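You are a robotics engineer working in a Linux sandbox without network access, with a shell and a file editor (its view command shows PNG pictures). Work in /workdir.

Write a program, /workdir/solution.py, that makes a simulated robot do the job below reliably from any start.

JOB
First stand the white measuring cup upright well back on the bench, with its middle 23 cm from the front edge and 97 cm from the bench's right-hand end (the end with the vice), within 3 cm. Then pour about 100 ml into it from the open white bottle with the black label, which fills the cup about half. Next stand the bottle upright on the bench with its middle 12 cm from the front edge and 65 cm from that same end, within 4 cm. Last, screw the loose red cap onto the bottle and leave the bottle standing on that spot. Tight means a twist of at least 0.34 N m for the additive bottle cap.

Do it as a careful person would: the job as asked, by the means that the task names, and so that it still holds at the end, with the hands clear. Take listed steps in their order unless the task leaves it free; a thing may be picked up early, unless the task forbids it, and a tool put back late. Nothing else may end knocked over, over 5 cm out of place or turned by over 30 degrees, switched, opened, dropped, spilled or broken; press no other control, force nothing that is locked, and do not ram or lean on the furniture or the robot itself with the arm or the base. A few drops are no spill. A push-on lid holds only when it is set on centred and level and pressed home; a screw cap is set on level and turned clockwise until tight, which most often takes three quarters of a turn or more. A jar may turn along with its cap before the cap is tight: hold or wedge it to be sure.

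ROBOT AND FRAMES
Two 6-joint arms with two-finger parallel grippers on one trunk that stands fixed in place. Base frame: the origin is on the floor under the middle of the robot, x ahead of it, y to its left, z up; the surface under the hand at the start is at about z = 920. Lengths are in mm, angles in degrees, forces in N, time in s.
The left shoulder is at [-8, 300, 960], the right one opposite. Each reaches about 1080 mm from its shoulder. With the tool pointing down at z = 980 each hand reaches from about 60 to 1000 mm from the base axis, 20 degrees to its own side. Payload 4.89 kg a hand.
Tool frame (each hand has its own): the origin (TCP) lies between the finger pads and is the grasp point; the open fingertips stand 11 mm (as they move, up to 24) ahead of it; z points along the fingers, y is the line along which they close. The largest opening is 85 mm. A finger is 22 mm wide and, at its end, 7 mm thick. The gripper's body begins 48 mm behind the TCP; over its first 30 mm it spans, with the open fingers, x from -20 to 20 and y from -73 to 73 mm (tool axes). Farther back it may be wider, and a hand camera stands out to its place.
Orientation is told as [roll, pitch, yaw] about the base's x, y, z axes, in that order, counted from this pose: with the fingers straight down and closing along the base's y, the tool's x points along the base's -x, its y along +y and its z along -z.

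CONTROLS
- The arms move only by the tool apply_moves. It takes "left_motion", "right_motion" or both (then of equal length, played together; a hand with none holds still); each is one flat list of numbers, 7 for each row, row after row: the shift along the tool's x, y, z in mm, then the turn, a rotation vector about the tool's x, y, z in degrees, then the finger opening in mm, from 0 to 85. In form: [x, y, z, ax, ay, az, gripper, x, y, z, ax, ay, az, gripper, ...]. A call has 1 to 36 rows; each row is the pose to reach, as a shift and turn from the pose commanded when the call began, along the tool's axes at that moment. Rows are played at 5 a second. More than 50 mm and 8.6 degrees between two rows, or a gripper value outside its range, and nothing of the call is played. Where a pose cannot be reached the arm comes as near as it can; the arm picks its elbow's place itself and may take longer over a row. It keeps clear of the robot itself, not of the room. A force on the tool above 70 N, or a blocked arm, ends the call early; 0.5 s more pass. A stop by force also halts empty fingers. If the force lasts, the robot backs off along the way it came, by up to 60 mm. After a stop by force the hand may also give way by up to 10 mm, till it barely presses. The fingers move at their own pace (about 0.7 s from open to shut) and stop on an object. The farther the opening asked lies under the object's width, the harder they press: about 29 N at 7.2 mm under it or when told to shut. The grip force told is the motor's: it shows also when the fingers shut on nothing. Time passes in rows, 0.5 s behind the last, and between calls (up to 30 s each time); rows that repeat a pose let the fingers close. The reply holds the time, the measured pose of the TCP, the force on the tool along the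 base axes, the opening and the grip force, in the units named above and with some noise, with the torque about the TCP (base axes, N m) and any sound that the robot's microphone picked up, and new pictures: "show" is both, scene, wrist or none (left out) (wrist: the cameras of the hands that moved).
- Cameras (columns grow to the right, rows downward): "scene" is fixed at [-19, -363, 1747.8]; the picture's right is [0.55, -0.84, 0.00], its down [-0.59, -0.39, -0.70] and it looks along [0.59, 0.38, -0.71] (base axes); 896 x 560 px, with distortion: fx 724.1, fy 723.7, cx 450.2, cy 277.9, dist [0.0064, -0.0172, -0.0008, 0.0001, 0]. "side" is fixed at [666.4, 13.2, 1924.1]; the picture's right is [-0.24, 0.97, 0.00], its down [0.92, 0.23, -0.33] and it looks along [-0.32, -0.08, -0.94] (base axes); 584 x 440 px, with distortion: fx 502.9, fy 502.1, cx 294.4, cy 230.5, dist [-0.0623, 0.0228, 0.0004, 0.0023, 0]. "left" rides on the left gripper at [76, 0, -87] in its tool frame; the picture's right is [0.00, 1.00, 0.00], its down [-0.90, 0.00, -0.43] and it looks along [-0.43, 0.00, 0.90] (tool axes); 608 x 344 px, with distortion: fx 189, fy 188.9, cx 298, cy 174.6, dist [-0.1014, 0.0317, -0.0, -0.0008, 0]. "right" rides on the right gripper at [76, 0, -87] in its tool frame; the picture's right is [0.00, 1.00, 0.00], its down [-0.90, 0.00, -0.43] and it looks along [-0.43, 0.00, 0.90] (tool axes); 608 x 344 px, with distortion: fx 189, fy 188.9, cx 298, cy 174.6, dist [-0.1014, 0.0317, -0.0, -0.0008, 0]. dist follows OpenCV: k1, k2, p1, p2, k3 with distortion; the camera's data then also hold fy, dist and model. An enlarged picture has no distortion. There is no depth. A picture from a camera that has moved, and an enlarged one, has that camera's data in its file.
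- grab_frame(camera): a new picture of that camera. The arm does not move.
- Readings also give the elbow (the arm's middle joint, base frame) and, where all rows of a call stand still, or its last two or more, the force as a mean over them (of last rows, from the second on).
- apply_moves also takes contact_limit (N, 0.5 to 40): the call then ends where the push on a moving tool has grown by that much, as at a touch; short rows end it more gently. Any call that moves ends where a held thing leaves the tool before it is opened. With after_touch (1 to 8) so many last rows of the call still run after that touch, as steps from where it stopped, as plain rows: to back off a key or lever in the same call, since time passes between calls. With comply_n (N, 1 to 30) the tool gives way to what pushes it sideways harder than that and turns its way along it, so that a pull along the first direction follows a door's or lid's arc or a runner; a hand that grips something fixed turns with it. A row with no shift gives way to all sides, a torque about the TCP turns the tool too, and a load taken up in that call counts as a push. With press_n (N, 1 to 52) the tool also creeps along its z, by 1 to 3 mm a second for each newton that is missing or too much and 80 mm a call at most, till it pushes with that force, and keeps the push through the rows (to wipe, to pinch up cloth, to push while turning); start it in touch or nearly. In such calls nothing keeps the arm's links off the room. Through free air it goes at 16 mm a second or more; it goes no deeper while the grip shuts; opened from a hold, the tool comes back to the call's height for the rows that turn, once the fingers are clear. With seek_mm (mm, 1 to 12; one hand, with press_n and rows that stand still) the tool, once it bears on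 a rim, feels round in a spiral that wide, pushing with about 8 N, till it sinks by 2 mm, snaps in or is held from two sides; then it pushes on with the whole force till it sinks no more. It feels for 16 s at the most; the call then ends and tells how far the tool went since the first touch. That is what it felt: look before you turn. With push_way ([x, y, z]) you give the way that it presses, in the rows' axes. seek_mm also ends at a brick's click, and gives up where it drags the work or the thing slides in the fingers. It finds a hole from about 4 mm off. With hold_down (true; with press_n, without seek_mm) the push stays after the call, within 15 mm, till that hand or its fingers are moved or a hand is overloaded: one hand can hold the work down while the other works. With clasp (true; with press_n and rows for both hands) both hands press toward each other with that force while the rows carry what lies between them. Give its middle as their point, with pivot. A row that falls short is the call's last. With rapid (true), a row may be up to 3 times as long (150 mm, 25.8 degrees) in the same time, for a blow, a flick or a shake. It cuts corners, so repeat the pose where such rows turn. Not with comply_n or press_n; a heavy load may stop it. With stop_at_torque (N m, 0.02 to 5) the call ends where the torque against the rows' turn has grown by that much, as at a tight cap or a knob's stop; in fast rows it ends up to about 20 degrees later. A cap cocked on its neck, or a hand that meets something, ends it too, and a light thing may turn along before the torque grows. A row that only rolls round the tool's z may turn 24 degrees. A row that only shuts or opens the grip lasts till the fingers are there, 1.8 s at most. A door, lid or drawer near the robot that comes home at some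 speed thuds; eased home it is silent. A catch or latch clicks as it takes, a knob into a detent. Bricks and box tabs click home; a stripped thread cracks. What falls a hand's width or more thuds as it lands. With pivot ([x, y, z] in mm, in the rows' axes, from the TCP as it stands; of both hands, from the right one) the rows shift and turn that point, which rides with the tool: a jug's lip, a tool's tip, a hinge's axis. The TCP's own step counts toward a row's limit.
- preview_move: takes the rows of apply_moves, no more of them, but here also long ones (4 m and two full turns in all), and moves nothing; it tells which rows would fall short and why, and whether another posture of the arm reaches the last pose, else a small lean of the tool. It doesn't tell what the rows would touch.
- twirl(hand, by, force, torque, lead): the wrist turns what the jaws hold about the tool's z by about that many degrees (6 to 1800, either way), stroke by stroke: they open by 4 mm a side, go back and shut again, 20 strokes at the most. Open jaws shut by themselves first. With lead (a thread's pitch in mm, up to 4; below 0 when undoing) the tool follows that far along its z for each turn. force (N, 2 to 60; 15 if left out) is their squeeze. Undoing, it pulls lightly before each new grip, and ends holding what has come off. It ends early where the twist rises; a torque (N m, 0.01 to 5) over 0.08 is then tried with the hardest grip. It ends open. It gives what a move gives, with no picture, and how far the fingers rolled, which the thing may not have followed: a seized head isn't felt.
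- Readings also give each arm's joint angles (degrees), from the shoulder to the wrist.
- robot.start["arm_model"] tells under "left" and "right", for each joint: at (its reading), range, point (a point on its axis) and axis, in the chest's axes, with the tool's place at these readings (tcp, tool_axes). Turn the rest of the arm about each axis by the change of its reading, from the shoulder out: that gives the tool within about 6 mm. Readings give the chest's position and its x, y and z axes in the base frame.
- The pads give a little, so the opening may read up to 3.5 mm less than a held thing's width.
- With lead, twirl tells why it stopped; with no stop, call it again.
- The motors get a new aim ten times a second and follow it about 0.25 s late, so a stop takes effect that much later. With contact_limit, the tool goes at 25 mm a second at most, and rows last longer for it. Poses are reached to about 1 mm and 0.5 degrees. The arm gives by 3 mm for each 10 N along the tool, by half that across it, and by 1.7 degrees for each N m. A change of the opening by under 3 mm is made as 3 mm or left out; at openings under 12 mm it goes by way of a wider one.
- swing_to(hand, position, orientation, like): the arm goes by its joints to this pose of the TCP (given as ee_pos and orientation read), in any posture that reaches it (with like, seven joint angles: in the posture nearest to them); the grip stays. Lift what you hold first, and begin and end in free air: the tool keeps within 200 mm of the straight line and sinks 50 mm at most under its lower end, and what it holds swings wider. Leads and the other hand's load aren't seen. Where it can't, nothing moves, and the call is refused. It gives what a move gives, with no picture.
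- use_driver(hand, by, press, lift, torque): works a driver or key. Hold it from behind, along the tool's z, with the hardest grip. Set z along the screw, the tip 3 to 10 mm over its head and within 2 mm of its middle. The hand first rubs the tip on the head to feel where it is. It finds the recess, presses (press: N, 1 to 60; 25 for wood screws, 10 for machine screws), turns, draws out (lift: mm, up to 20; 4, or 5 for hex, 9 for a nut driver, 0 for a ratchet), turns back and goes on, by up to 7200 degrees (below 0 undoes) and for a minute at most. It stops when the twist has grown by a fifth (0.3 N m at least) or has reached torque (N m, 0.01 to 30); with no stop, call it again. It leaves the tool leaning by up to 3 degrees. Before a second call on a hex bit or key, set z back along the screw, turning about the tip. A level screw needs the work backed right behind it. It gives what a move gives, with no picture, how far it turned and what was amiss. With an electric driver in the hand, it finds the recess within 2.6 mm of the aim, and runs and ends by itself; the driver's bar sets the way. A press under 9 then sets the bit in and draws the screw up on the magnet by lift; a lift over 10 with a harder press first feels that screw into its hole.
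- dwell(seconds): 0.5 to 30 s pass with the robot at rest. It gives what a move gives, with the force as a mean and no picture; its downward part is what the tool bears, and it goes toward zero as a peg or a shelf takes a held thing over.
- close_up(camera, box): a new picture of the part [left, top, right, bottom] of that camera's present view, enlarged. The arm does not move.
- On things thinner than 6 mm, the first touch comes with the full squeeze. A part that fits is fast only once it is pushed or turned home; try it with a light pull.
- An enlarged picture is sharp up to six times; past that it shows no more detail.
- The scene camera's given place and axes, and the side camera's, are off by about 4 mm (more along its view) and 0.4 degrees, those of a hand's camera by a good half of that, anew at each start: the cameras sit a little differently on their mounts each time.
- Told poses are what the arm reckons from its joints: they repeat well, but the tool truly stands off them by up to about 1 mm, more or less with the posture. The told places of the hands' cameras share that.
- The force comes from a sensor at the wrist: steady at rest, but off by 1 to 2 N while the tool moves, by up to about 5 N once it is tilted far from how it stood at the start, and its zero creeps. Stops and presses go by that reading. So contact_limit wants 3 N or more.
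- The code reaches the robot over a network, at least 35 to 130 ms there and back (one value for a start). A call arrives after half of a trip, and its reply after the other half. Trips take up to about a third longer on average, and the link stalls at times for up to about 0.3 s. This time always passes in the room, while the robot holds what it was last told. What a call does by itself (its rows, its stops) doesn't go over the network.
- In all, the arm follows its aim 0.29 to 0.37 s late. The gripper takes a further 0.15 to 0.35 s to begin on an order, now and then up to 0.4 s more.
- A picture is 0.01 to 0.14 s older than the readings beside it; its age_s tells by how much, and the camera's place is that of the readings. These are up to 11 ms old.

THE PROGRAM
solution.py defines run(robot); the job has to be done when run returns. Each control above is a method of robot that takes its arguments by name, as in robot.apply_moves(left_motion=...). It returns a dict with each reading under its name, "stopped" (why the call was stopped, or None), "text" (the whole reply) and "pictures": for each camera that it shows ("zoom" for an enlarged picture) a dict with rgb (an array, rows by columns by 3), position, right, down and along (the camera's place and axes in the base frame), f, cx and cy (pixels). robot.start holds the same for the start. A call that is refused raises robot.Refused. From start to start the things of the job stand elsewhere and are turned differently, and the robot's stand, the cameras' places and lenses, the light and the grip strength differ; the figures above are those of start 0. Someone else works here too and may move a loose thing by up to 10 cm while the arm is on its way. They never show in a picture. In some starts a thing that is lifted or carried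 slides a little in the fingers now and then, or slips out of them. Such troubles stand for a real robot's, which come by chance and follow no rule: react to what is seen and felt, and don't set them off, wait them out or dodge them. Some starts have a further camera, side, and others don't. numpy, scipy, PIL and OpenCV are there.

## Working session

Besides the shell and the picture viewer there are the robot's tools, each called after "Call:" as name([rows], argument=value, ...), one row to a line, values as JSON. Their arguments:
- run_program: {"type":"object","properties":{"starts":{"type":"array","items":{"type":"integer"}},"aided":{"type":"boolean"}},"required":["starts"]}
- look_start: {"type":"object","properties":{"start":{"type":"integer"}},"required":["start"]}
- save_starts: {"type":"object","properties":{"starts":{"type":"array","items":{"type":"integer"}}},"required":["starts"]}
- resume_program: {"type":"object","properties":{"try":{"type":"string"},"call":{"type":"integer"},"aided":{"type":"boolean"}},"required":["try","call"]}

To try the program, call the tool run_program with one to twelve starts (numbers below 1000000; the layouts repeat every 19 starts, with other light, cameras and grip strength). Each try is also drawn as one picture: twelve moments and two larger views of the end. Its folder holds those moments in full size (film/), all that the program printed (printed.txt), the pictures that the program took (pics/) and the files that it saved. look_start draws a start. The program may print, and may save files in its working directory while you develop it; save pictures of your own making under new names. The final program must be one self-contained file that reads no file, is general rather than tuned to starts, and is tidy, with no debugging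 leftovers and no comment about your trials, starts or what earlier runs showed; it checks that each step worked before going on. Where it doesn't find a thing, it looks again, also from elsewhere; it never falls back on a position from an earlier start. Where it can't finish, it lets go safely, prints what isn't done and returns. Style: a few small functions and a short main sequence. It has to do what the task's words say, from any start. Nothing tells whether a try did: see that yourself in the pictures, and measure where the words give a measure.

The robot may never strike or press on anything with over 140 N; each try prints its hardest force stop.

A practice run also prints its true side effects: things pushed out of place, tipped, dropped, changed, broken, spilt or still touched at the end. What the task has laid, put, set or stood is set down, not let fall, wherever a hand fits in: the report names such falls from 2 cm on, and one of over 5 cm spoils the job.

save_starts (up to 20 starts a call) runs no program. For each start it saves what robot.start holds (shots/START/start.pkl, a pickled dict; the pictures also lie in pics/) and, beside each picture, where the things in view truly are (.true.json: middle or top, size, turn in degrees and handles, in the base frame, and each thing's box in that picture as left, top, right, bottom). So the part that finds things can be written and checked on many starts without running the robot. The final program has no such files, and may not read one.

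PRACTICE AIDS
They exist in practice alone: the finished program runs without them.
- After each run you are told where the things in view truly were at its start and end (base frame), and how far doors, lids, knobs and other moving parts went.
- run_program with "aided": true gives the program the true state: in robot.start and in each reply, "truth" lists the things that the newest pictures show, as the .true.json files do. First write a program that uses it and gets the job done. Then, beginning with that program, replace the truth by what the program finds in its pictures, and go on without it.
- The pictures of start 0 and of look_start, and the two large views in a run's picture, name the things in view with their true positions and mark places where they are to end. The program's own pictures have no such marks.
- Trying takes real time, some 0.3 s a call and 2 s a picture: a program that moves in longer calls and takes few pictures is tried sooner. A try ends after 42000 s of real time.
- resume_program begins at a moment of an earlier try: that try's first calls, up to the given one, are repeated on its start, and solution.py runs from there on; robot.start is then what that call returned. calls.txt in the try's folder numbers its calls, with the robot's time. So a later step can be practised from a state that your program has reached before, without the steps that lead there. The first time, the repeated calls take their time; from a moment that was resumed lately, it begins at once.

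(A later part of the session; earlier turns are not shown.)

```bash
cd /workdir; ls runs | tail -20; cat dev/sol.py
```

```text
008_start33
008_start34
008_start35
008_start36
008_start37
008_start38
009_start21
009_start23
010_start40
010_start41
010_start42
010_start43
010_start44
010_start45
010_start46
010_start47
011_start21
011_start23
011_start35
011_start37
"""Stand the measuring cup on its spot, pour 100 ml into it, stand the bottle on its spot and cap it.

Poses are 4 x 4 matrices in the base frame, in mm. A thing's pose has its origin in the middle of its foot and z
along its axis. Things are found by matching their outlines in the pictures of the hand cameras.
"""
import itertools

import cv2
import numpy as np
from scipy.sparse.csgraph import dijkstra
from scipy.spatial.transform import Rotation

BENCH_Z = 920.0
TRAVEL_Z = 1300.0
SPOTS = {"cup": (230, 970), "bottle": (120, 650)}  # from the front edge and from the right-hand end
PORTION = 100.0  # ml
TIGHT = 0.5  # N m
LIFT = 25.0  # things are carried this high over the bench
POUR_HEADING = -8.0  # keeps the tilted bottle's foot away from the things at the back
WALL = 2.0
MOUTH = 200.0  # the bottle's height
SHAPES = {"cup": [(28, 0), (36, 80)],  # (radius, height) from the foot up
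          "bottle": [(32, 0), (32, 150), (16, 180), (16, 200)],
          "neck": [(16, 180), (16, 200)],
          "cap": [(18.2, 0), (18.2, 17)]}
GRASP_HEIGHT = {"cup": 60, "bottle": 100, "cap": 24}
JAWS = {"cup": (85, 64), "bottle": (85, 0), "cap": (60, 0)}  # open and shut
MAY_SLIDE = {"cup": 15, "bottle": 20, "cap": 12}
PLAY = {"cup": (12, 4, 27, 9), "bottle": (30, 4, 12, 9), "cap": (6, 4, 9, 0.5)}  # tool x, y, z, and degrees
WAY_IN = {"cup": [(0, 190), (0, 110), (0, 65), (0, 0)],  # (back, up) from the grasp
          "bottle": [(105, 210), (105, 0), (60, 0), (0, 0)],
          "cap": [(0, 230), (0, 120), (0, 55)]}
GREY, BLUE, RED, WARM = (0.3, 0.4, 0.3), (0, 0, 1), (1, -1.6, 0.6), (1, 0, -1)  # mixes of the colours' logarithms
X, Y, Z = np.eye(3)
DOWN = np.diag([-1.0, 1.0, -1.0, 1.0])
LEVEL = np.array([[0.0, 0, 1, 0], [0, -1, 0, 0], [1, 0, 0, 0], [0, 0, 0, 1]])


class Trouble(Exception):
    """A step cannot be finished."""


class Setback(Trouble):
    """Something went amiss that letting go and beginning again may mend."""


# Geometry

def shift(x=0.0, y=0.0, z=0.0):
    offsets = np.stack(np.broadcast_arrays(x, y, z), -1)
    pose = np.tile(np.eye(4), offsets.shape[:-1] + (1, 1))
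    pose[..., :3, 3] = offsets
    return pose


def turn(axis, degrees):
    pose = shift(np.zeros_like(degrees))
    pose[..., :3, :3] = Rotation.from_rotvec(np.multiply.outer(degrees, axis), degrees=True).as_matrix()
    return pose


def rotation_vector(pose):
    return Rotation.from_matrix(pose[:3, :3]).as_rotvec(degrees=True)


def standing(place, height=0.0, heading=0.0):
    return shift(place[..., 0], place[..., 1], BENCH_Z + height) @ turn(Z, heading)


def radius_at(name, height):
    return np.interp(height, *np.transpose(SHAPES[name])[::-1])


def ring(radius, height, angle):
    radius, height, angle = np.broadcast_arrays(radius, height, angle)
    return np.stack([radius * np.cos(angle), radius * np.sin(angle), height], -1)


def lattice(centre, reach, step):
    axes = [middle + np.arange(-int(far / step), int(far / step) + 1) * step for middle, far in zip(centre, reach)]
    return np.stack(np.meshgrid(*axes), -1).reshape(-1, len(axes))


def distance(a, b):
    return np.linalg.norm(a - b, axis=-1)


def joint_angles(side, pose):
    """The arm's joint angles for a pose, with the wrist above a level tool; None where it is out of reach."""
    mirror = np.array([1, 1 if side == "right" else -1, 1])
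    x, _, z, position = (pose[:3].T * mirror)
    wrist = position - 242 * z - (60, -420, 960)
    if np.hypot(*wrist[:2]) < 160:
        return None
    heading = np.arctan2(wrist[1], wrist[0]) - np.arcsin(134 / np.hypot(*wrist[:2]))
    ahead = np.array([np.cos(heading), np.sin(heading), 0])
    across = np.cross(Z, ahead)
    link = np.cross(z, across) * (1 if z[2] < -0.7 else -1)
    link /= np.linalg.norm(link)
    out, up = (wrist - 100 * link) @ ahead, (wrist - 100 * link)[2]
    bend = (out ** 2 + up ** 2 - 425 ** 2 - 392 ** 2) / (2 * 425 * 392)
    if abs(bend) > 0.97:
        return None
    elbow = np.arccos(bend)
    shoulder = np.arctan2(out, up) - np.arctan2(392 * np.sin(elbow), 425 + 392 * bend)
    pitch = (shoulder + elbow + np.arctan2(link[2], link @ ahead) + 1.3) % (2 * np.pi) - 1.3
    swivel = np.arctan2(z @ np.cross(across, link), z @ across)
    roll = np.arctan2(np.cross(x, link) @ z, -link @ x)
    angles = np.degrees([heading, shoulder, 0, elbow, pitch, swivel, roll])
    return angles if 20 < abs(angles[5]) < 165 and abs(angles[6]) < 170 else None


# Seeing

def project(picture, points):
    """Pixels of base-frame points; far outside the picture for points that the camera cannot see."""
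    axes = np.stack([picture["right"], picture["down"], picture["along"]], 1)
    x, y, z = np.moveaxis((points - picture["position"]) @ axes, -1, 0)
    x, y = x / np.maximum(z, 1), y / np.maximum(z, 1)
    k1, k2, p1, p2, k3 = picture.get("dist", np.zeros(5))
    rr = np.minimum(x * x + y * y, 6)
    gain = 1 + rr * (k1 + rr * (k2 + rr * k3))
    u = (x * gain + 2 * p1 * x * y + p2 * (rr + 2 * x * x)) * picture["f"] + picture["cx"]
    v = (y * gain + 2 * p2 * x * y + p1 * (rr + 2 * y * y)) * picture.get("fy", picture["f"]) + picture["cy"]
    return np.where((z > 1) & (rr < 6), u, -1000).astype(np.float32), v.astype(np.float32)


def sample(picture, mix, points):
    """A mix of the logarithms of red, green and blue at a 2-D array of points; NaN outside the picture."""
    if mix not in picture:
        picture[mix] = np.log(cv2.GaussianBlur(picture["rgb"].astype(np.float32), (0, 0), 0.7) + 8) @ np.float32(mix)
    return cv2.remap(picture[mix], *project(picture, points), cv2.INTER_LINEAR, borderValue=np.nan)


def outline(name, eyes, gap):
    """Points just inside and just outside the thing's edges as seen from each eye, all in the thing's frame."""
    profile = SHAPES[name]
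    bearing = np.arctan2(eyes[:, 1:2], eyes[:, :1])
    away, eye_z = np.hypot(eyes[:, :1], eyes[:, 1:2]) + 1e-6, eyes[:, 2:]
    edges, halves = [], []
    for (r0, z0), (r1, z1) in zip(profile, profile[1:]):
        halves.append(np.arccos(np.clip((r0 + (r1 - r0) / (z1 - z0) * (eye_z - z0)) / away, -1, 1)))
        along = np.linspace(0.05, 0.95, int(np.clip((z1 - z0) / 5, 5, 14)))
        edges += [(r0 + (r1 - r0) * along, z0 + (z1 - z0) * along, bearing + side * halves[-1], 0) for side in (-1, 1)]
    top, height = profile[-1]
    arc = np.linspace(-0.9, 0.9, 12 if name == "bottle" else 24)
    if name != "neck":
        edges.append((*profile[0], bearing + arc[::2] * halves[0], -1))
    crest = np.where(eye_z > height, np.pi + arc * (np.pi - halves[-1]), arc * halves[-1])
    edges.append((top, height, bearing + crest, 1))
    sideways = np.clip(1 - np.abs(eye_z - height) / away, 0, 1)
    inside = [ring(r - gap, z - gap * end * sideways, angle) for r, z, angle, end in edges]
    outside = [ring(r + gap, z + gap * end * sideways, angle) for r, z, angle, end in edges]
    if name != "cap":
        round_rim = bearing + np.linspace(-np.pi, np.pi, len(arc) * 3 // 2, endpoint=False)
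        inside.append(ring(top - WALL + min(gap, WALL / 2), height, round_rim))
        outside.append(ring(top - WALL - gap, height, round_rim))
    return np.concatenate(inside, 1), np.concatenate(outside, 1)


def match(picture, name, poses, gap):
    """How well the picture shows the thing at each of these poses, from -1 to 1."""
    axes, feet = poses[:, :3, :3], poses[:, None, :3, 3]
    mix = RED if name == "cap" else BLUE
    inside, outside = (sample(picture, mix, points @ axes.transpose(0, 2, 1) + feet)
                       for points in outline(name, ((picture["position"] - feet) @ axes)[:, 0], gap))
    edges = np.nan_to_num(np.tanh(4 * (inside - outside)))
    return edges.mean(1) - (0.6 * edges.std(1) if name == "cap" else 0)


def fit(picture, name, poses_of, centre, reach, step=6.0):
    """The values within reach of the centre whose pose matches the picture best, and the score of that match."""
    def scores(trials, gap):
        return match(picture, name, poses_of(trials), gap) - 0.03 * (((trials - centre) / reach) ** 2).sum(1)

    trials = lattice(centre, reach, step)
    best, spread = trials[np.argmax(scores(trials, 0.7 * step))], np.diag(np.minimum(reach, step) ** 2.0)
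    noise = np.random.default_rng(0).standard_normal((100 * len(centre), len(centre)))
    for gap in (2.0, 1.5, 1.2, 1.0, 0.8, 0.6, 0.6):
        trials = best + noise @ np.linalg.cholesky(spread).T
        elite = trials[np.argsort(scores(trials, gap))[-len(trials) // 10:]]
        best, spread = elite.mean(0), 3 * np.cov(elite.T) + 0.02 * np.eye(len(centre))
    return best, scores(best[None], 2.0)[0]


def find(picture, name, place, reach, step=6.0):
    """The foot of the upright thing within reach of a place, as x, y and the height over the bench, and its score."""
    return fit(picture, name, lambda foot: standing(foot, foot[:, 2]), (*place, 0), (*reach, 3), step)


def pinpoint(picture, name, place, height=0.0):
    """The place of a small thing seen from close above: where the line of sight to it meets its known height."""
    foot, score = fit(picture, name, lambda at: standing(at, height + at[:, 2]), (*place, 0), (15, 15, 9), 3)
    if score < 0.3:
        raise Setback(f"the {name} was not seen where it should be")
    ray = foot + (BENCH_Z + height + SHAPES[name][-1][1] - 7) * Z - picture["position"]
    return (foot - ray * foot[2] / ray[2])[:2]


def search(pictures, name, centre, reach):
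    """Of the places that the single pictures suggest, the one that two of them bear out best, and its score."""
    guesses = [find(picture, name, centre, reach)[0][:2] for picture in pictures]
    scores = [np.mean(sorted(find(picture, name, guess, (18, 18))[1] for picture in pictures)[-2:])
              for guess in guesses]
    return guesses[np.argmax(scores)], max(scores)


def wood_steps(picture, xs, ys):
    """Steps from the cool floor to the warm wood, along x and along y, on a grid in the bench's plane."""
    x, y = np.meshgrid(xs, ys, indexing="ij")
    warmth = np.minimum(sample(picture, WARM, np.stack([x, y, np.full(x.shape, BENCH_Z)], -1)), 0.55)
    return [np.nan_to_num(np.tanh(5 * (np.roll(warmth, -3, axis) - np.roll(warmth, 3, axis)))) for axis in (0, 1)]


def clear_peak(scores, places):
    if scores.max() < 0.25:
        raise Trouble("the bench's edges were not found")
    weights = np.maximum(scores - 0.7 * scores.max(), 0) * (np.abs(places - places[np.argmax(scores)]) < 10)
    return np.average(places, weights=weights)


def front_edge(picture, y):
    xs = np.arange(200.0, 640.0, 1.5)
    return np.array([clear_peak(wood_steps(picture, xs, np.arange(y - 120, y + 120, 1.5))[0].mean(1), xs), y])


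def bench_frame(right_view, left_view):
    """The bench's front right corner, and its directions to the back and to the left."""
    near, far = front_edge(right_view, -600), front_edge(left_view, 300)
    ys = np.arange(-1100.0, -450.0, 1.5)
    along_x, along_y = wood_steps(right_view, near[0] + np.arange(-6, 40, 1.5), ys)
    edge_begins = np.convolve(along_x[3:6].mean(0), np.repeat([1, -1], 60) / 60, "same")
    end = clear_peak(along_y[8:].mean(0) * np.maximum(edge_begins, 0), ys)
    left = (far - near) / distance(far, near)
    return near + left * (end - near[1]), np.array([[left[1], -left[0]], left])


def strongest_seam(gains):
    """The row, column by column, of the gently winding line that gathers most gain, and its mean gain."""
    rows, bends = np.arange(len(gains)), np.arange(-2, 3)[:, None]
    sources = np.clip(rows + bends, 0, len(gains) - 1)
    total, trail = np.zeros(len(gains)), []
    for column in gains.T:
        options = total[sources] - 0.015 * np.abs(bends)
        trail.append(sources[options.argmax(0), rows])
        total = options.max(0) + column
    seam = [total.argmax()]
    for came_from in trail[:0:-1]:
        seam.append(came_from[seam[-1]])
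    return np.array(seam[::-1]), total.max() / len(seam)


class Gauge:
    """Reads the cup's content from the line below which the liquid darkens the far inner wall."""
    HEIGHTS = np.arange(6.0, 74.0, 0.5)

    def __init__(self, hand, place):
        self.hand, self.middle, self.running = hand, np.array([*place, BENCH_Z + 50]), False
        picture = hand.close_up(self.middle, 60)
        foot, score = find(picture, "cup", place, (12, 12), 3)
        if score < 0.4:
            raise Trouble("the cup cannot be seen well enough to pour")
        bearing = np.arctan2(*(place - picture["position"][:2])[::-1]) + np.radians(np.arange(-66, 67, 2))
        heights = self.HEIGHTS[:, None]
        self.wall = ring(radius_at("cup", heights) - WALL, heights, bearing) + foot + BENCH_Z * Z
        self.empty, self.cup = sample(picture, GREY, self.wall), standing(foot, foot[2])

    def volume(self):
        """The millilitres in the cup. Also notes whether drops or a stream show in it."""
        picture = self.hand.close_up(self.middle, 60)
        if match(picture, "cup", self.cup[None], 1.5)[0] < 0.25:
            raise Trouble("the cup is no longer under the bottle")
        change = np.nan_to_num(sample(picture, GREY, self.wall) - self.empty)
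        specks = np.abs(change - cv2.blur(change, (9, 9)))[:-30]
        self.running = np.mean(specks > 0.1) > 0.003
        change = cv2.blur(change, (1, 2))
        seam, strength = strongest_seam(np.clip(change[4:] - change[:-4], -0.02, 0.08))
        depth = np.median(self.HEIGHTS[seam + 2]) - WALL if strength > 0.025 else 0.0
        self.dbg = (seam, strength, np.mean(specks > 0.1))
        return np.pi * (radius_at("cup", WALL + depth / 2) - WALL) ** 2 * depth / 1000


# Moving

class Hand:
    """One arm with its gripper and camera, and what it holds."""

    def __init__(self, robot, side):
        self.robot, self.side, self.reply = robot, side, robot.start
        self.lens = dict(robot.start["pictures"][side])
        self.mount = np.linalg.inv(self.pose) @ self.camera_pose()
        self.opening, self.load = 85, None
        self.hold = self.first_hold = self.first_look = None

    def camera_pose(self):
        return np.vstack([np.transpose([self.lens[key] for key in ("right", "down", "along", "position")]), np.eye(4)[3]])

    def read(self, key):
        return self.reply[f"{self.side}_{key}"]

    @property
    def pose(self):
        roll, pitch, yaw = self.read("orientation")
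        return shift(*self.read("ee_pos")) @ turn(Z, yaw) @ turn(Y, pitch) @ turn(X, roll) @ DOWN

    @property
    def is_level(self):
        return self.pose[2, 2] > -0.7

    def move(self, *goals, speed=240.0, **options):
        """Go through the goals in straight legs. Only a contact limit may end this early; tells whether it did."""
        origin, poses = self.pose, []
        for start, goal in zip((origin, *goals), goals):
< truncated lines 335-451 >
...ings, from other places too if need be."""
        for _ in range(3):
            pictures = self.views(next(self.nudges))
            try:
                if self.corner is None:
                    self.corner, self.axes = bench_frame(pictures[1], pictures[3])
                for name in names:
                    place, score = search(pictures, name, self.spot(220, 700), (186, 480))
                    if score < 0.3:
                        raise Trouble(f"the {name} was not found")
                    self.places[name] = place
                return
            except Trouble as trouble:
                reason = trouble
        raise reason

    def sight(self, picture, name):
        """Bring the thing's place up to date from a picture. Returns how far it changed, infinite if it is not seen."""
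        foot, score = find(picture, name, self.places[name], (132, 132))
        change = distance(foot[:2], self.places[name])
        if score < (0.2 if change < 12 else 0.45):
            return np.inf
        self.places[name] = foot[:2]
        return change

    def clearance(self, name, tools):
        """The gap between the other things and the gripper with the named thing, for each of these tool poses."""
        level = np.ravel(tools[..., 2, 2])[0] > -0.7
        parts = [(0, 0, 0, SHAPES[name][0][0] + 8, 0)]  # a ball in the tool's frame, and how low it reaches
        if level:
            parts += [(0, y, z, 30, 60) for y in (-45, 45) for z in (-15, -70)] + [(0, 0, -140, 50, 50)]
        else:
            parts += [(0, -52, 0, 25, 40), (0, 52, 0, 25, 40), (0, 0, 0, 42, 90), (80, 0, 0, 28, 90)]
        gaps = [distance((tools @ (x, y, z, 1))[..., :2], place) - radius - max(SHAPES[other])[0]
                for x, y, z, radius, low in parts for other, place in self.places.items()
                if other != name and SHAPES[other][-1][1] > low]
        return np.min(gaps, 0)


def way_in(name, grasp):
    return [shift(z=up) @ grasp @ shift(z=-back) for back, up in WAY_IN[name]]


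def choose_heading(bench, hand, name, places, liked=0.0):
    """The heading at which the hand reaches the thing at all these places with most room; None if there is none."""
    def merit(heading):
        poses = [pose for place in places for pose in way_in(name, grasp_pose(hand, name, place, heading))]
        if any(joint_angles(hand.side, pose) is None for pose in poses):
            return -np.inf
        return min(bench.clearance(name, np.array(poses)).min(), 30) - 0.08 * abs(heading - liked)

    headings = np.arange(-60.0, 61, 5) if name == "bottle" else np.arange(-165.0, 166, 15)
    now = rotation_vector(hand.pose @ (LEVEL if hand.is_level else DOWN))[2]
    best = max(headings[np.abs(headings - now) < 170], key=merit)
    return best if merit(best) > -10 else None


def grasp_pose(hand, name, place, heading):
    if name != "bottle":
        return standing(place, GRASP_HEIGHT[name], heading) @ DOWN
    return standing(place, GRASP_HEIGHT[name] + (15 if hand.side == "left" else 0), heading) @ LEVEL


def back_off(hand, name):
    if hand.is_level and hand.pose[2, 3] < BENCH_Z + 200:
        hand.move(hand.pose @ shift(z=-70))
    hand.rise(BENCH_Z + GRASP_HEIGHT[name] + WAY_IN[name][0][1])


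def pick(bench, hand, name, liked=0.0):
    """Close in on the thing, looking again at every step of the way, and grip it. Returns the grasp's heading."""
    hand.opening, step = JAWS[name][0], 0
    for _ in range(20):
        place = bench.places[name]
        if step == 0:
            heading = choose_heading(bench, hand, name, [place], liked)
            if heading is None:
                raise Setback(f"the {hand.side} hand cannot get at the {name}")
        poses = way_in(name, grasp_pose(hand, name, place, heading))
        hand.move(poses[step], speed=240 if step < 2 else 120)
        picture = hand.close_up(standing(place, 9)[:3, 3], 60) if name == "cap" and step == 2 else hand.look()
        change = bench.sight(picture, name)
        if change > 20:
            if step:
                hand.move(poses[1], poses[0])
            if change == np.inf:
                bench.locate(name)
            step = 0
        elif change < 8:
            step += 1
        if step == len(poses):
            hand.move(grasp_pose(hand, name, bench.places[name], heading), speed=100)
            hand.grip(name, bench.places[name], heading)
            return heading
    raise Trouble(f"the {name} does not stay still")


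def route(bench, hand, goal, heading):
    """Waypoints that take the load round the other things, keeping to the bench's clear front strip where it can."""
    start = (hand.pose @ hand.hold)[:2, 3]
    nodes = np.vstack([start, goal, bench.corner + lattice((140, 740), (90, 330), 30) @ bench.axes])
    parts = np.linspace(0, 1, 25)[:, None]
    spots = nodes[:, None, None] * (1 - parts) + nodes[:, None] * parts
    cells, index = np.unique(np.round(spots / 6) @ (6, 6j), return_inverse=True)
    cells = np.stack([cells.real, cells.imag], -1)
    tight = np.maximum(30 - bench.clearance(hand.load, hand.tool_for(standing(cells, LIFT, heading))), 0)
    deep = np.maximum((cells - bench.corner) @ bench.axes[0] - 200, 0)
    cost = distance(nodes[:, None], nodes) * (1 + tight ** 2 / 20 + deep / 8)[index].reshape(spots.shape[:3]).mean(-1)
    before = dijkstra(cost + 40, indices=1, return_predecessors=True)[1]
    path = [0]
    while path[-1] != 1:
        path.append(before[path[-1]])
    return [a + (b - a) * part for a, b in zip(nodes[path], nodes[path[1:]])
            for part in np.linspace(0, 1, int(distance(a, b) / 250) + 2)[1:]]


def load_heading(hand):
    return rotation_vector(hand.pose @ hand.hold)[2]


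def load_height(hand):
    return (hand.pose @ hand.hold)[2, 3] - BENCH_Z


def transport(bench, hand, goal, heading=None):
    """Lift the load a little and carry it to the goal, turning it to the heading on the last leg."""
    first = load_heading(hand)
    waypoints = route(bench, hand, goal, first)
    hand.carry(standing((hand.pose @ hand.hold)[:2, 3], LIFT, first))
    for place in waypoints[:-1]:
        hand.carry(standing(place, LIFT, first))
    hand.carry(standing(goal, LIFT, first if heading is None else heading))


def lower(bench, hand):
    """Lower the load till the bench bears it. The cap goes back to where it came from."""
    name, heading = hand.load, load_heading(hand)
    if name == "cap":
        hand.move(hand.tool_for(standing(bench.places[name], max(load_height(hand), LIFT), heading)))
        hand.move(hand.tool_for(standing(bench.places[name], LIFT, heading)))
    bench.places[name] = (hand.pose @ hand.hold)[:2, 3]
    for _ in range(3):
        hand.move(hand.tool_for(standing(bench.places[name], -14, heading)), contact_limit=4)
        if load_height(hand) < 6:
            return


def let_go(bench, hand, name):
    """Set down what the hand holds where it is, open the fingers and draw back."""
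    if hand.load and hand.read("width") > SHAPES[name][0][0] and load_height(hand) > 2:
        try:
            lower(bench, hand)
        except Setback as setback:
            print(setback)
    hand.load = None
    hand.jaws(JAWS[name][0])
    back_off(hand, name)


def check_place(bench, hand, name):
    """Look whether the thing stands upright on its spot."""
    if bench.sight(hand.look(), name) == np.inf:
        bench.locate(name)
    return bench.in_place(name)


# The job

def stand_cup(bench):
    goal = bench.spot(*SPOTS["cup"])
    for _ in range(6):
        heading = choose_heading(bench, bench.left, "cup", [bench.places["cup"], goal])
        hand, target = (bench.right, bench.spot(90, 900)) if heading is None else (bench.left, goal)
        try:
            pick(bench, hand, "cup", heading or 0.0)
            transport(bench, hand, target)
        except Setback as setback:
            print(setback)
        let_go(bench, hand, "cup")
        if check_place(bench, hand, "cup"):
            return
        if hand is bench.right or choose_heading(bench, hand, "cup", [bench.places["cup"], goal]) is None:
            hand.park(DOWN)
    raise Trouble("the cup does not stand on its spot")


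def pouring(cup, tilt):
    """The bottle's pose at this tilt: it leans to the left, with its lip low over the cup."""
    lip, length = SHAPES["bottle"][-1]
    sin, cos = np.sin(np.radians(tilt)), np.cos(np.radians(tilt))
    height = max(length * cos + lip * sin + LIFT, SHAPES["cup"][-1][1] + 19 + 50 * max(cos, 0))
    short = np.interp(tilt, (0, 50), (90, 6))
    return standing(cup, height, POUR_HEADING) @ shift(y=-short) @ turn(X, -tilt) @ shift(0, -lip, -length)


def tip(hand, cup, tilt):
    """Take the bottle along its pouring path to this tilt."""
    now = np.degrees(np.arccos(min((hand.pose @ hand.hold)[2, 2], 1)))
    hand.move(*[hand.tool_for(pouring(cup, angle)) for angle in np.linspace(now, tilt, int(abs(tilt - now) / 5) + 2)[1:]])


def meter(hand, cup, gauge):
    """Tilt the bottle by the flow that the gauge shows, more gently towards the end, till the portion is in the cup."""
    tilt, flow, unread = 56.0, 0.0, 0
    volume = gauge.volume()
    while volume < PORTION - 7:
        if tilt > 115 or unread > 8:
            raise Trouble(f"the cup shows only {volume:.0f} ml")
        before, since = volume, hand.reply["clock"]
        tip(hand, cup, tilt)
        hand.watch_load()
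        volume = gauge.volume()
        flow = max(volume - before, 0) / (hand.reply["clock"] - since)
        unread += gauge.running and not volume
        if volume + 1.3 * flow > PORTION:
            tilt -= 8
            tip(hand, cup, tilt)
            hand.watch_load()
            volume = gauge.volume()
        elif gauge.running or flow > 2:
            tilt += np.clip(0.1 * (np.interp(PORTION - volume, (15, 50), (6, 13)) - flow), -2, 0.7)
        else:
            tilt += np.interp(PORTION - volume, (10, 60), (1, 2))


def pour(bench):
    hand, cup = bench.right, bench.places["cup"]
    lookout = shift(46, 120) @ standing(cup, 180) @ DOWN
    bench.left.move(lookout)
    gauge = Gauge(bench.left, cup)
    hand.park(LEVEL)
    for _ in range(6):
        try:
            pick(bench, hand, "bottle")
            bench.left.move(lookout)
            transport(bench, hand, pouring(cup, 0)[:2, 3], POUR_HEADING)
            try:
                meter(hand, cup, gauge)
            finally:
                tip(hand, cup, 0)
        except Setback as setback:
            print(setback)
            let_go(bench, hand, "bottle")
        bench.left.move(lookout)
        volume = gauge.volume()
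        if volume > PORTION - 10:
            print(f"the cup holds about {volume:.0f} ml")
            return
    raise Trouble("the portion could not be poured")


def stand_bottle(bench):
    hand = bench.right
    for _ in range(5):
        try:
            if not hand.load:
                pick(bench, hand, "bottle")
            transport(bench, hand, bench.spot(*SPOTS["bottle"]), 0.0)
        except Setback as setback:
            print(setback)
        let_go(bench, hand, "bottle")
        if check_place(bench, hand, "bottle"):
            hand.park(DOWN)
            return
    raise Trouble("the bottle does not stand on its spot")


def hold_bottle(bench):
    hand = bench.left
    hand.park(LEVEL)
    for _ in range(4):
        try:
            pick(bench, hand, "bottle", -45.0)
            if not bench.in_place("bottle"):
                transport(bench, hand, bench.spot(*SPOTS["bottle"]), -45.0)
                lower(bench, hand)
            return
        except Setback as setback:
            print(setback)
            let_go(bench, hand, "bottle")
    raise Trouble("the bottle could not be held")


def sight_neck(bench, hand):
    """The middle of the bottle's mouth, seen from where the hand also sees the cap, so that errors cancel."""
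    hand.opening, place = JAWS["cap"][0], bench.places["bottle"]
    hand.move(standing(place, MOUTH + 60) @ DOWN)
    place = pinpoint(hand.close_up(standing(place, MOUTH)[:3, 3], 45), "neck", place)
    hand.move(standing(place, MOUTH + 12) @ DOWN, speed=120)
    place = pinpoint(hand.view_of_grasp("neck"), "neck", place)
    hand.rise(BENCH_Z + MOUTH + 55)
    return place


def tighten(hand, neck):
    """Set the held cap on the neck and turn it. Tells whether it is tight; a loose cap is back in the fingers."""
    hand.carry(standing(neck, MOUTH + 11))
    hand.move(hand.tool_for(standing(neck, MOUTH + 10)), hand.tool_for(standing(neck, MOUTH - 4)),
              speed=15, contact_limit=5)
    seat = hand.pose
    for _ in range(3):
        hand.load = None
        hand.reply = hand.robot.twirl(hand=hand.side, by=720, force=20, torque=TIGHT, lead=3)
        tight = "torque asked" in (hand.reply["stopped"] or "")
        hand.jaws(JAWS["cap"][0])
        hand.move(seat)
        hand.grip("cap", neck, 0.0, MOUTH)
        if not hand.move(shift(z=9) @ seat, speed=10, contact_limit=6):
            return False
        hand.move(seat)
        if tight:
            break
    hand.load = None
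    hand.jaws(JAWS["cap"][0])
    if not tight:
        raise Trouble("the cap is on, but it does not come tight")
    return True


def screw_cap(bench):
    hand = bench.right
    hold_bottle(bench)
    for _ in range(4):
        try:
            neck = sight_neck(bench, hand)
            heading = pick(bench, hand, "cap")
            hand.carry(standing(bench.places["cap"], MOUTH + 25, heading), 200)
            hand.carry(standing(neck, MOUTH + 25), 200)
            if any(tighten(hand, neck + (aside, 0)) for aside in (0, 0, 2.5, -2.5)):
                hand.park(DOWN)
                let_go(bench, bench.left, "bottle")
                return
        except Setback as setback:
            print(setback)
        let_go(bench, hand, "cap")
    raise Trouble("the cap could not be screwed on")


def review(bench):
    """Look over the bench once more, and put back what is no longer on its spot."""
    bench.left.park(DOWN)
    bench.locate("cup", "bottle")
    if not bench.in_place("cup", 24):
        stand_cup(bench)
    if not bench.in_place("bottle", 32):
        bench.right.park(LEVEL)
        stand_bottle(bench)


def clear_hands(bench):
    for hand in (bench.right, bench.left):
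        try:
            let_go(bench, hand, hand.load or ("bottle" if hand.is_level else "cup"))
            hand.rise(TRAVEL_Z)
        except (Trouble, hand.robot.Refused) as trouble:
            print(trouble)


def run(robot):
    bench = Bench(robot)
    steps = [stand_cup, pour, stand_bottle, screw_cap, review]
    try:
        bench.locate("cup", "bottle", "cap")
        while steps:
            steps[0](bench)
            steps.pop(0)
        print("the job is done")
    except (Trouble, robot.Refused) as trouble:
        print(f"{trouble}; not done: " + ", ".join(step.__name__.replace("_", " ") for step in steps))
    clear_hands(bench)
```

```bash
cd /workdir; sed -n 328,455p dev/sol.py; cat dev/hook.py
```

```text
        miss = np.linalg.inv(self.pose) @ goals[-1]
        if np.linalg.norm(miss[:3, 3]) > 15 or np.linalg.norm(rotation_vector(miss)) > 6:
            raise Setback(f"the {self.side} hand fell short of its aim")
        return False

    def rise(self, height):
        self.move(shift(z=max(height - self.pose[2, 3], 0)) @ self.pose)

    def jaws(self, opening):
        self.opening = opening
        self.move(self.pose, self.pose)

    def park(self, attitude):
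        """Go up and to the arm's own side, and there point the tool down or level."""
        self.rise(TRAVEL_Z)
        home = shift(470, 300 if self.side == "left" else -300, TRAVEL_Z)
        if self.is_level != (attitude is LEVEL):
            self.move(home @ (LEVEL if self.is_level else DOWN))
            self.reply = self.robot.swing_to(hand=self.side, position=home[:3, 3].tolist(),
                                             orientation=[180, 90, 0] if attitude is LEVEL else [0, 0, 0],
                                             like=joint_angles(self.side, home @ attitude).tolist())
        self.move(home @ attitude if attitude is LEVEL else shift(y=home[1, 3] * 0.6) @ home @ attitude)

    def look(self):
        return self.robot.grab_frame(camera=self.side)["pictures"][self.side]

    def close_up(self, point, radius):
        camera = dict(self.lens, **dict(zip(("right", "down", "along", "position"), (self.pose @ self.mount)[:3].T)))
        pixel = np.array(project(camera, point))
        half = radius * camera["f"] / distance(point, camera["position"])
        box = np.clip([pixel - half, pixel + half], 0, camera["rgb"].shape[1::-1]).astype(int)
        return self.robot.close_up(camera=self.side, box=box.ravel().tolist())["pictures"]["zoom"]

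    def view_of_grasp(self, name):
        return self.close_up((self.pose @ (0, 0, 14, 1))[:3], 32) if name in ("cap", "neck") else self.look()

    def grip(self, name, place, heading, height=0.0):
        """Shut the fingers on the thing that stands there, and note how it lies in them."""
        self.jaws(JAWS[name][1])
        if abs(self.read("width") + 1 - 2 * radius_at(name, GRASP_HEIGHT[name])) > 5:
            raise Setback(f"the fingers missed the {name}")
        picture = self.view_of_grasp(name)
        if name == "cap":
            place = pinpoint(picture, name, place, height)
        self.load = name
        self.hold = self.first_hold = np.linalg.inv(self.pose) @ standing(place, height, heading)
        self.first_look = self.fit_load(picture, np.zeros(4))[0]

    def held(self, slide):
        """The load's pose in the tool's frame after it has slid between the pads and turned about their axis."""
        return shift(*np.moveaxis(slide[..., :3], -1, 0)) @ turn(Y, slide[..., 3]) @ self.first_hold

    def fit_load(self, picture, about):
        pose = self.pose
        return fit(picture, self.load, lambda slide: pose @ self.held(slide), about, PLAY[self.load], 3)

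    def watch_load(self):
        look, score = self.fit_load(self.view_of_grasp(self.load), self.first_look)
        slide = look - self.first_look
        if score > 0.15:
            self.hold = self.held(slide)
        if score <= 0.15 or np.linalg.norm(slide[:3]) > MAY_SLIDE[self.load] or abs(slide[3]) > 9:
            raise Setback(f"the {self.load} slipped in the fingers")

    def tool_for(self, load_pose):
        return load_pose @ np.linalg.inv(self.hold)

    def carry(self, load_pose, speed=120.0):
        self.move(self.tool_for(load_pose), speed=speed)
        self.watch_load()


class Bench:
    """The two hands, and what they have seen: the bench's frame and where its things stand."""

    def __init__(self, robot):
        self.left, self.right = Hand(robot, "left"), Hand(robot, "right")
        self.corner, self.axes, self.places = None, None, {}
        self.nudges = itertools.cycle((0, -50, 40))

    def spot(self, back, left):
        return self.corner + np.array([back, left]) @ self.axes

    def in_place(self, name, tolerance=12):
        return distance(self.places[name], self.spot(*SPOTS[name])) < tolerance

    def views(self, nudge):
        """Pictures from high over the bench, by each free hand that points down."""
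        hands = [hand for hand in (self.right, self.left) if not hand.load]
        for hand in hands:
            if hand.pose[2, 3] < TRAVEL_Z - 100 or hand.is_level:
                hand.park(LEVEL if hand.is_level else DOWN)
        pictures = []
        for hand in hands:
            tour = [(580, 170), (500, 400)] if hand is self.left else [(580, -230), (500, -580)]
            for x, y in tour[:1] if hand.is_level else tour:
                if not hand.is_level:
                    hand.move(shift(x + nudge, y - nudge, TRAVEL_Z) @ DOWN)
                pictures.append(hand.look())
        return pictures

    def locate(self, *names):
        """Look over the whole bench for these things, from other places too if need be."""
        for _ in range(3):
            pictures = self.views(next(self.nudges))
            try:
                if self.corner is None:
                    self.corner, self.axes = bench_frame(pictures[1], pictures[3])
                for name in names:
                    place, score = search(pictures, name, self.spot(220, 700), (186, 480))
                    if score < 0.3:
                        raise Trouble(f"the {name} was not found")
                    self.places[name] = place
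                return
            except Trouble as trouble:
                reason = trouble
        raise reason

    def sight(self, picture, name):
        """Bring the thing's place up to date from a picture. Returns how far it changed, infinite if it is not seen."""
        foot, score = find(picture, name, self.places[name], (132, 132))
        change = distance(foot[:2], self.places[name])
        if score < (0.2 if change < 12 else 0.45):
            return np.inf
        self.places[name] = foot[:2]
        return change

    def clearance(self, name, tools):


# ---- dev hook
import sys, os, pickle, time, traceback
np.set_printoptions(precision=1, suppress=True, linewidth=200)
START = int(os.getcwd().split('start')[-1]) if 'start' in os.getcwd() else -1
NAMES = {'measuring cup': 'cup', 'additive bottle': 'bottle', 'additive bottle cap': 'cap'}
class Spy:
    def __init__(s, r): s.r, s.start, s.Refused, s.n, s.clock, s.W, s.last = r, r.start, r.Refused, 0, 0, {}, r.start
    def __getattr__(s, name):
        def call(**k):
            out = getattr(s.r, name)(**k); s.n += 1; s.clock = out.get('clock', s.clock)
            if 'clock' in out: s.last = out
            for t in out.get('truth', []):
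                if t['name'] in NAMES: s.W[NAMES[t['name']]] = (np.array(t['centre']), t['tilt'])
            if out.get('stopped'): log('STOP', name, out['stopped'][:70], out.get('fingers rolled', ''), out['right_ee_pos'][2])
            return out
        return call
def log(*a): print(f'[{SPY.n} {SPY.clock:.1f}]', *a, flush=True)
_fit, _vol, _run, _tip, _route = fit, Gauge.volume, run, tip, route
def fit(pictures, name, poses_of, centre, reach, step=6.0):
    t = time.process_time(); v, s = _fit(pictures, name, poses_of, centre, reach, step); t = time.process_time() - t
    P = poses_of(v[None])[0]; base = 'bottle' if name == 'neck' else name; e = ''
    if base in SPY.W:
        c = (P @ [0, 0, {'cup': 40, 'bottle': 100, 'cap': 9}[base], 1])[:3]
        e = f'err {c - SPY.W[base][0]} tilt {np.degrees(np.arccos(min(P[2,2],1))):.1f}/{SPY.W[base][1]}'
    who = sys._getframe(1).f_code.co_name
    if who in ('find', 'fit_load'): who = sys._getframe(2).f_code.co_name
    if who in ('search', '<genexpr>', '<listcomp>'): return v, s
    log('fit', who, name, v, f'{s:.2f}', e, f't{t:.2f}'); return v, s
def _volume(self):
    v = _vol(self); log(f'vol {v:.1f}', int(self.running)); return v
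Gauge.volume = _volume
def tip(hand, cup, end):
    log(f'tip {end:.1f}'); return _tip(hand, cup, end)
def route(*a):
    t = time.process_time(); r = _route(*a); log('route', np.array(r).tolist() and np.round(r).tolist(), f't{time.process_time()-t:.2f}'); return r
_search = search
def search(p, name, *a):
    v, s = _search(p, name, *a); log('search', name, v, f'{s:.2f}', v - SPY.W[name][0][:2] if name in SPY.W else ''); return v, s
_tighten = tighten
def tighten(hand, neck):
    r = _tighten(hand, neck); hand.look(); log('tighten', r, SPY.W['cap'][0] - SPY.W['bottle'][0] if SPY.W else ''); return r
def run(robot):
    global SPY
    SPY = Spy(robot); out = sys.stdout; sys.stdout = open('out.txt', 'w'); t = time.time()
    try: _run(SPY)
    except Exception: traceback.print_exc(file=sys.stdout)
    log('end wall', round(time.time() - t)); sys.stdout = out
    print(''.join(l for l in open('out.txt') if not l.startswith('['))[-500:], 'sim', SPY.clock, 'wall', round(time.time() - t))
```

```bash
cd /workdir; ls runs/011_start35; cut -c1-220 runs/011_start35/out.txt | tail -40; echo; cut -c1-220 runs/011_start37/out.txt | tail -40
```

```text
calls.txt
film
film.png
out.txt
pics
printed.txt
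solution.py
[132 106.4] fit watch_load bottle [-2.7  1.7  0.3 -0.1] 0.37 err [-3.4  3.4  1.9] tilt 86.0/86 t0.13
[133 106.4] vol 30.6 1
[133 106.4] tip 86.8
[135 107.6] fit watch_load bottle [-2.4  1.7  0.1 -0.6] 0.32 err [-3.5  3.8  1.8] tilt 87.0/87 t0.12
[136 107.6] vol 50.2 1
[136 107.6] tip 86.5
[138 108.8] fit watch_load bottle [-2.6  1.9 -0.1 -0.4] 0.40 err [-3.8  4.   1.4] tilt 86.5/87 t0.14
[139 108.8] vol 59.2 1
[139 108.8] tip 86.9
[141 110.0] fit watch_load bottle [-2.2  1.4  0.3 -0.4] 0.32 err [-3.2  4.2  1.8] tilt 86.8/87 t0.12
[142 110.0] vol 67.0 1
[142 110.0] tip 87.2
[144 111.2] fit watch_load bottle [-2.   1.7  0.1 -0.7] 0.30 err [-3.2  4.4  1.3] tilt 87.2/87 t0.12
[145 111.2] vol 71.0 1
[145 111.2] tip 87.7
[147 112.4] fit watch_load bottle [-2.5  1.7  1.1  0.7] 0.35 err [-2.6  4.1  1.7] tilt 87.7/88 t0.15
[148 112.4] vol 79.1 1
[148 112.4] tip 87.8
[150 113.6] fit watch_load bottle [-2.4  1.4  0.1 -0.9] 0.31 err [-3.2  4.2  1.2] tilt 87.8/88 t0.14
[151 113.6] vol 87.3 1
[151 113.6] tip 87.7
[153 114.8] fit watch_load bottle [-2.1  1.9  2.3  1.8] 0.41 err [-1.3  4.   1.3] tilt 87.7/88 t0.12
[154 114.8] vol 87.3 1
[154 114.8] tip 88.3
[156 116.0] fit watch_load bottle [-2.5  1.8 -0.1 -1.1] 0.37 err [-4.3  4.2  2. ] tilt 88.0/88 t0.12
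[157 116.0] vol 91.5 1
[157 116.0] tip 88.5
[159 117.2] fit watch_load bottle [-2.1  1.9  0.7 -1. ] 0.36 err [-3.1  3.4  1.3] tilt 88.6/89 t0.10
[160 117.2] vol 95.7 1
[160 117.2] tip 80.5
[162 118.6] fit watch_load bottle [-7.   1.9 -3.2  2.1] 0.36 err [-4.2  3.2  1.9] tilt 80.8/81 t0.12
[163 118.6] vol 105.7 1
[163 118.6] tip 0.0
the right hand fell short of its aim
[165 122.9] STOP apply_moves stopped in row 6 (right hand): the force on the tool changed by as muc  1021.7
[166 124.1] STOP apply_moves stopped in row 2 (right hand): the force on the tool changed by as muc  1023.3
[167 125.2] STOP apply_moves stopped in row 2 (right hand): the force on the tool changed by as muc  1024.2
the right hand fell short of its aim; not done: pour, stand bottle, screw cap, review
the right hand fell short of its aim
[174 133.6] end wall 907

[84 86.1] vol 0.0 0
[84 86.1] tip 56.0
[86 89.5] fit watch_load bottle [-5.9  2.4  7.2  0.5] 0.36 err [ 8.5 -2.8  2.4] tilt 55.9/56 t0.12
[87 89.5] vol 0.0 0
[87 89.5] tip 58.0
[89 90.8] fit watch_load bottle [-6.2  2.4  6.9  0.9] 0.35 err [ 8.  -2.9  2.1] tilt 58.0/58 t0.11
[90 90.8] vol 0.0 0
[90 90.8] tip 60.0
[92 92.0] fit watch_load bottle [-5.4  2.6  6.8  0.4] 0.33 err [ 7.6 -2.7  3. ] tilt 60.1/60 t0.11
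[93 92.0] vol 0.0 0
[93 92.0] tip 62.0
[95 93.3] fit watch_load bottle [-4.7  0.8  2.1  1.4] 0.30 err [3.8 0.1 2. ] tilt 61.9/62 t0.11
[96 93.3] vol 0.0 0
[96 93.3] tip 64.0
[98 94.6] fit watch_load bottle [-5.1  2.7  7.7  0.6] 0.34 err [ 8.5 -2.3  3.3] tilt 64.3/64 t0.11
[99 94.6] vol 0.0 0
[99 94.6] tip 66.0
[101 95.9] fit watch_load bottle [-5.2  2.4  7.1  0.3] 0.32 err [ 8.  -1.9  3.2] tilt 65.8/66 t0.12
[102 95.9] vol 0.0 0
[102 95.9] tip 68.0
[104 97.1] fit watch_load bottle [-4.8  2.5  7.   0.5] 0.29 err [ 8.5 -1.5  3.6] tilt 67.8/68 t0.13
[105 97.1] vol 0.0 0
[105 97.1] tip 70.0
[107 98.4] fit watch_load bottle [-4.3  0.3  0.8  2.3] 0.33 err [2.  1.3 0.8] tilt 70.0/70 t0.12
[108 98.4] vol 0.0 0
[108 98.4] tip 72.0
[110 99.7] fit watch_load bottle [-4.2  0.2  0.9  2.1] 0.34 err [2.1 0.3 1.8] tilt 70.0/70 t0.15
[111 99.7] vol 0.0 0
[111 99.7] tip 74.0
[113 100.9] fit watch_load bottle [-4.1  0.3  0.3  1.9] 0.32 err [1.6 0.4 0.9] tilt 70.0/70 t0.12
[114 100.9] vol 0.0 0
[114 100.9] tip 76.0
[115 102.2] tip 0.0
the right hand fell short of its aim
[117 105.6] STOP apply_moves stopped in row 4 (right hand): the force on the tool changed by as muc  1015.5
[118 106.5] STOP apply_moves stopped in row 1 (right hand): the force on the tool changed by as muc  1015.2
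[119 107.6] STOP apply_moves stopped in row 1 (right hand): the force on the tool changed by as muc  1015.8
the right hand fell short of its aim; not done: pour, stand bottle, screw cap, review
the right hand fell short of its aim
[126 116.4] end wall 236
```

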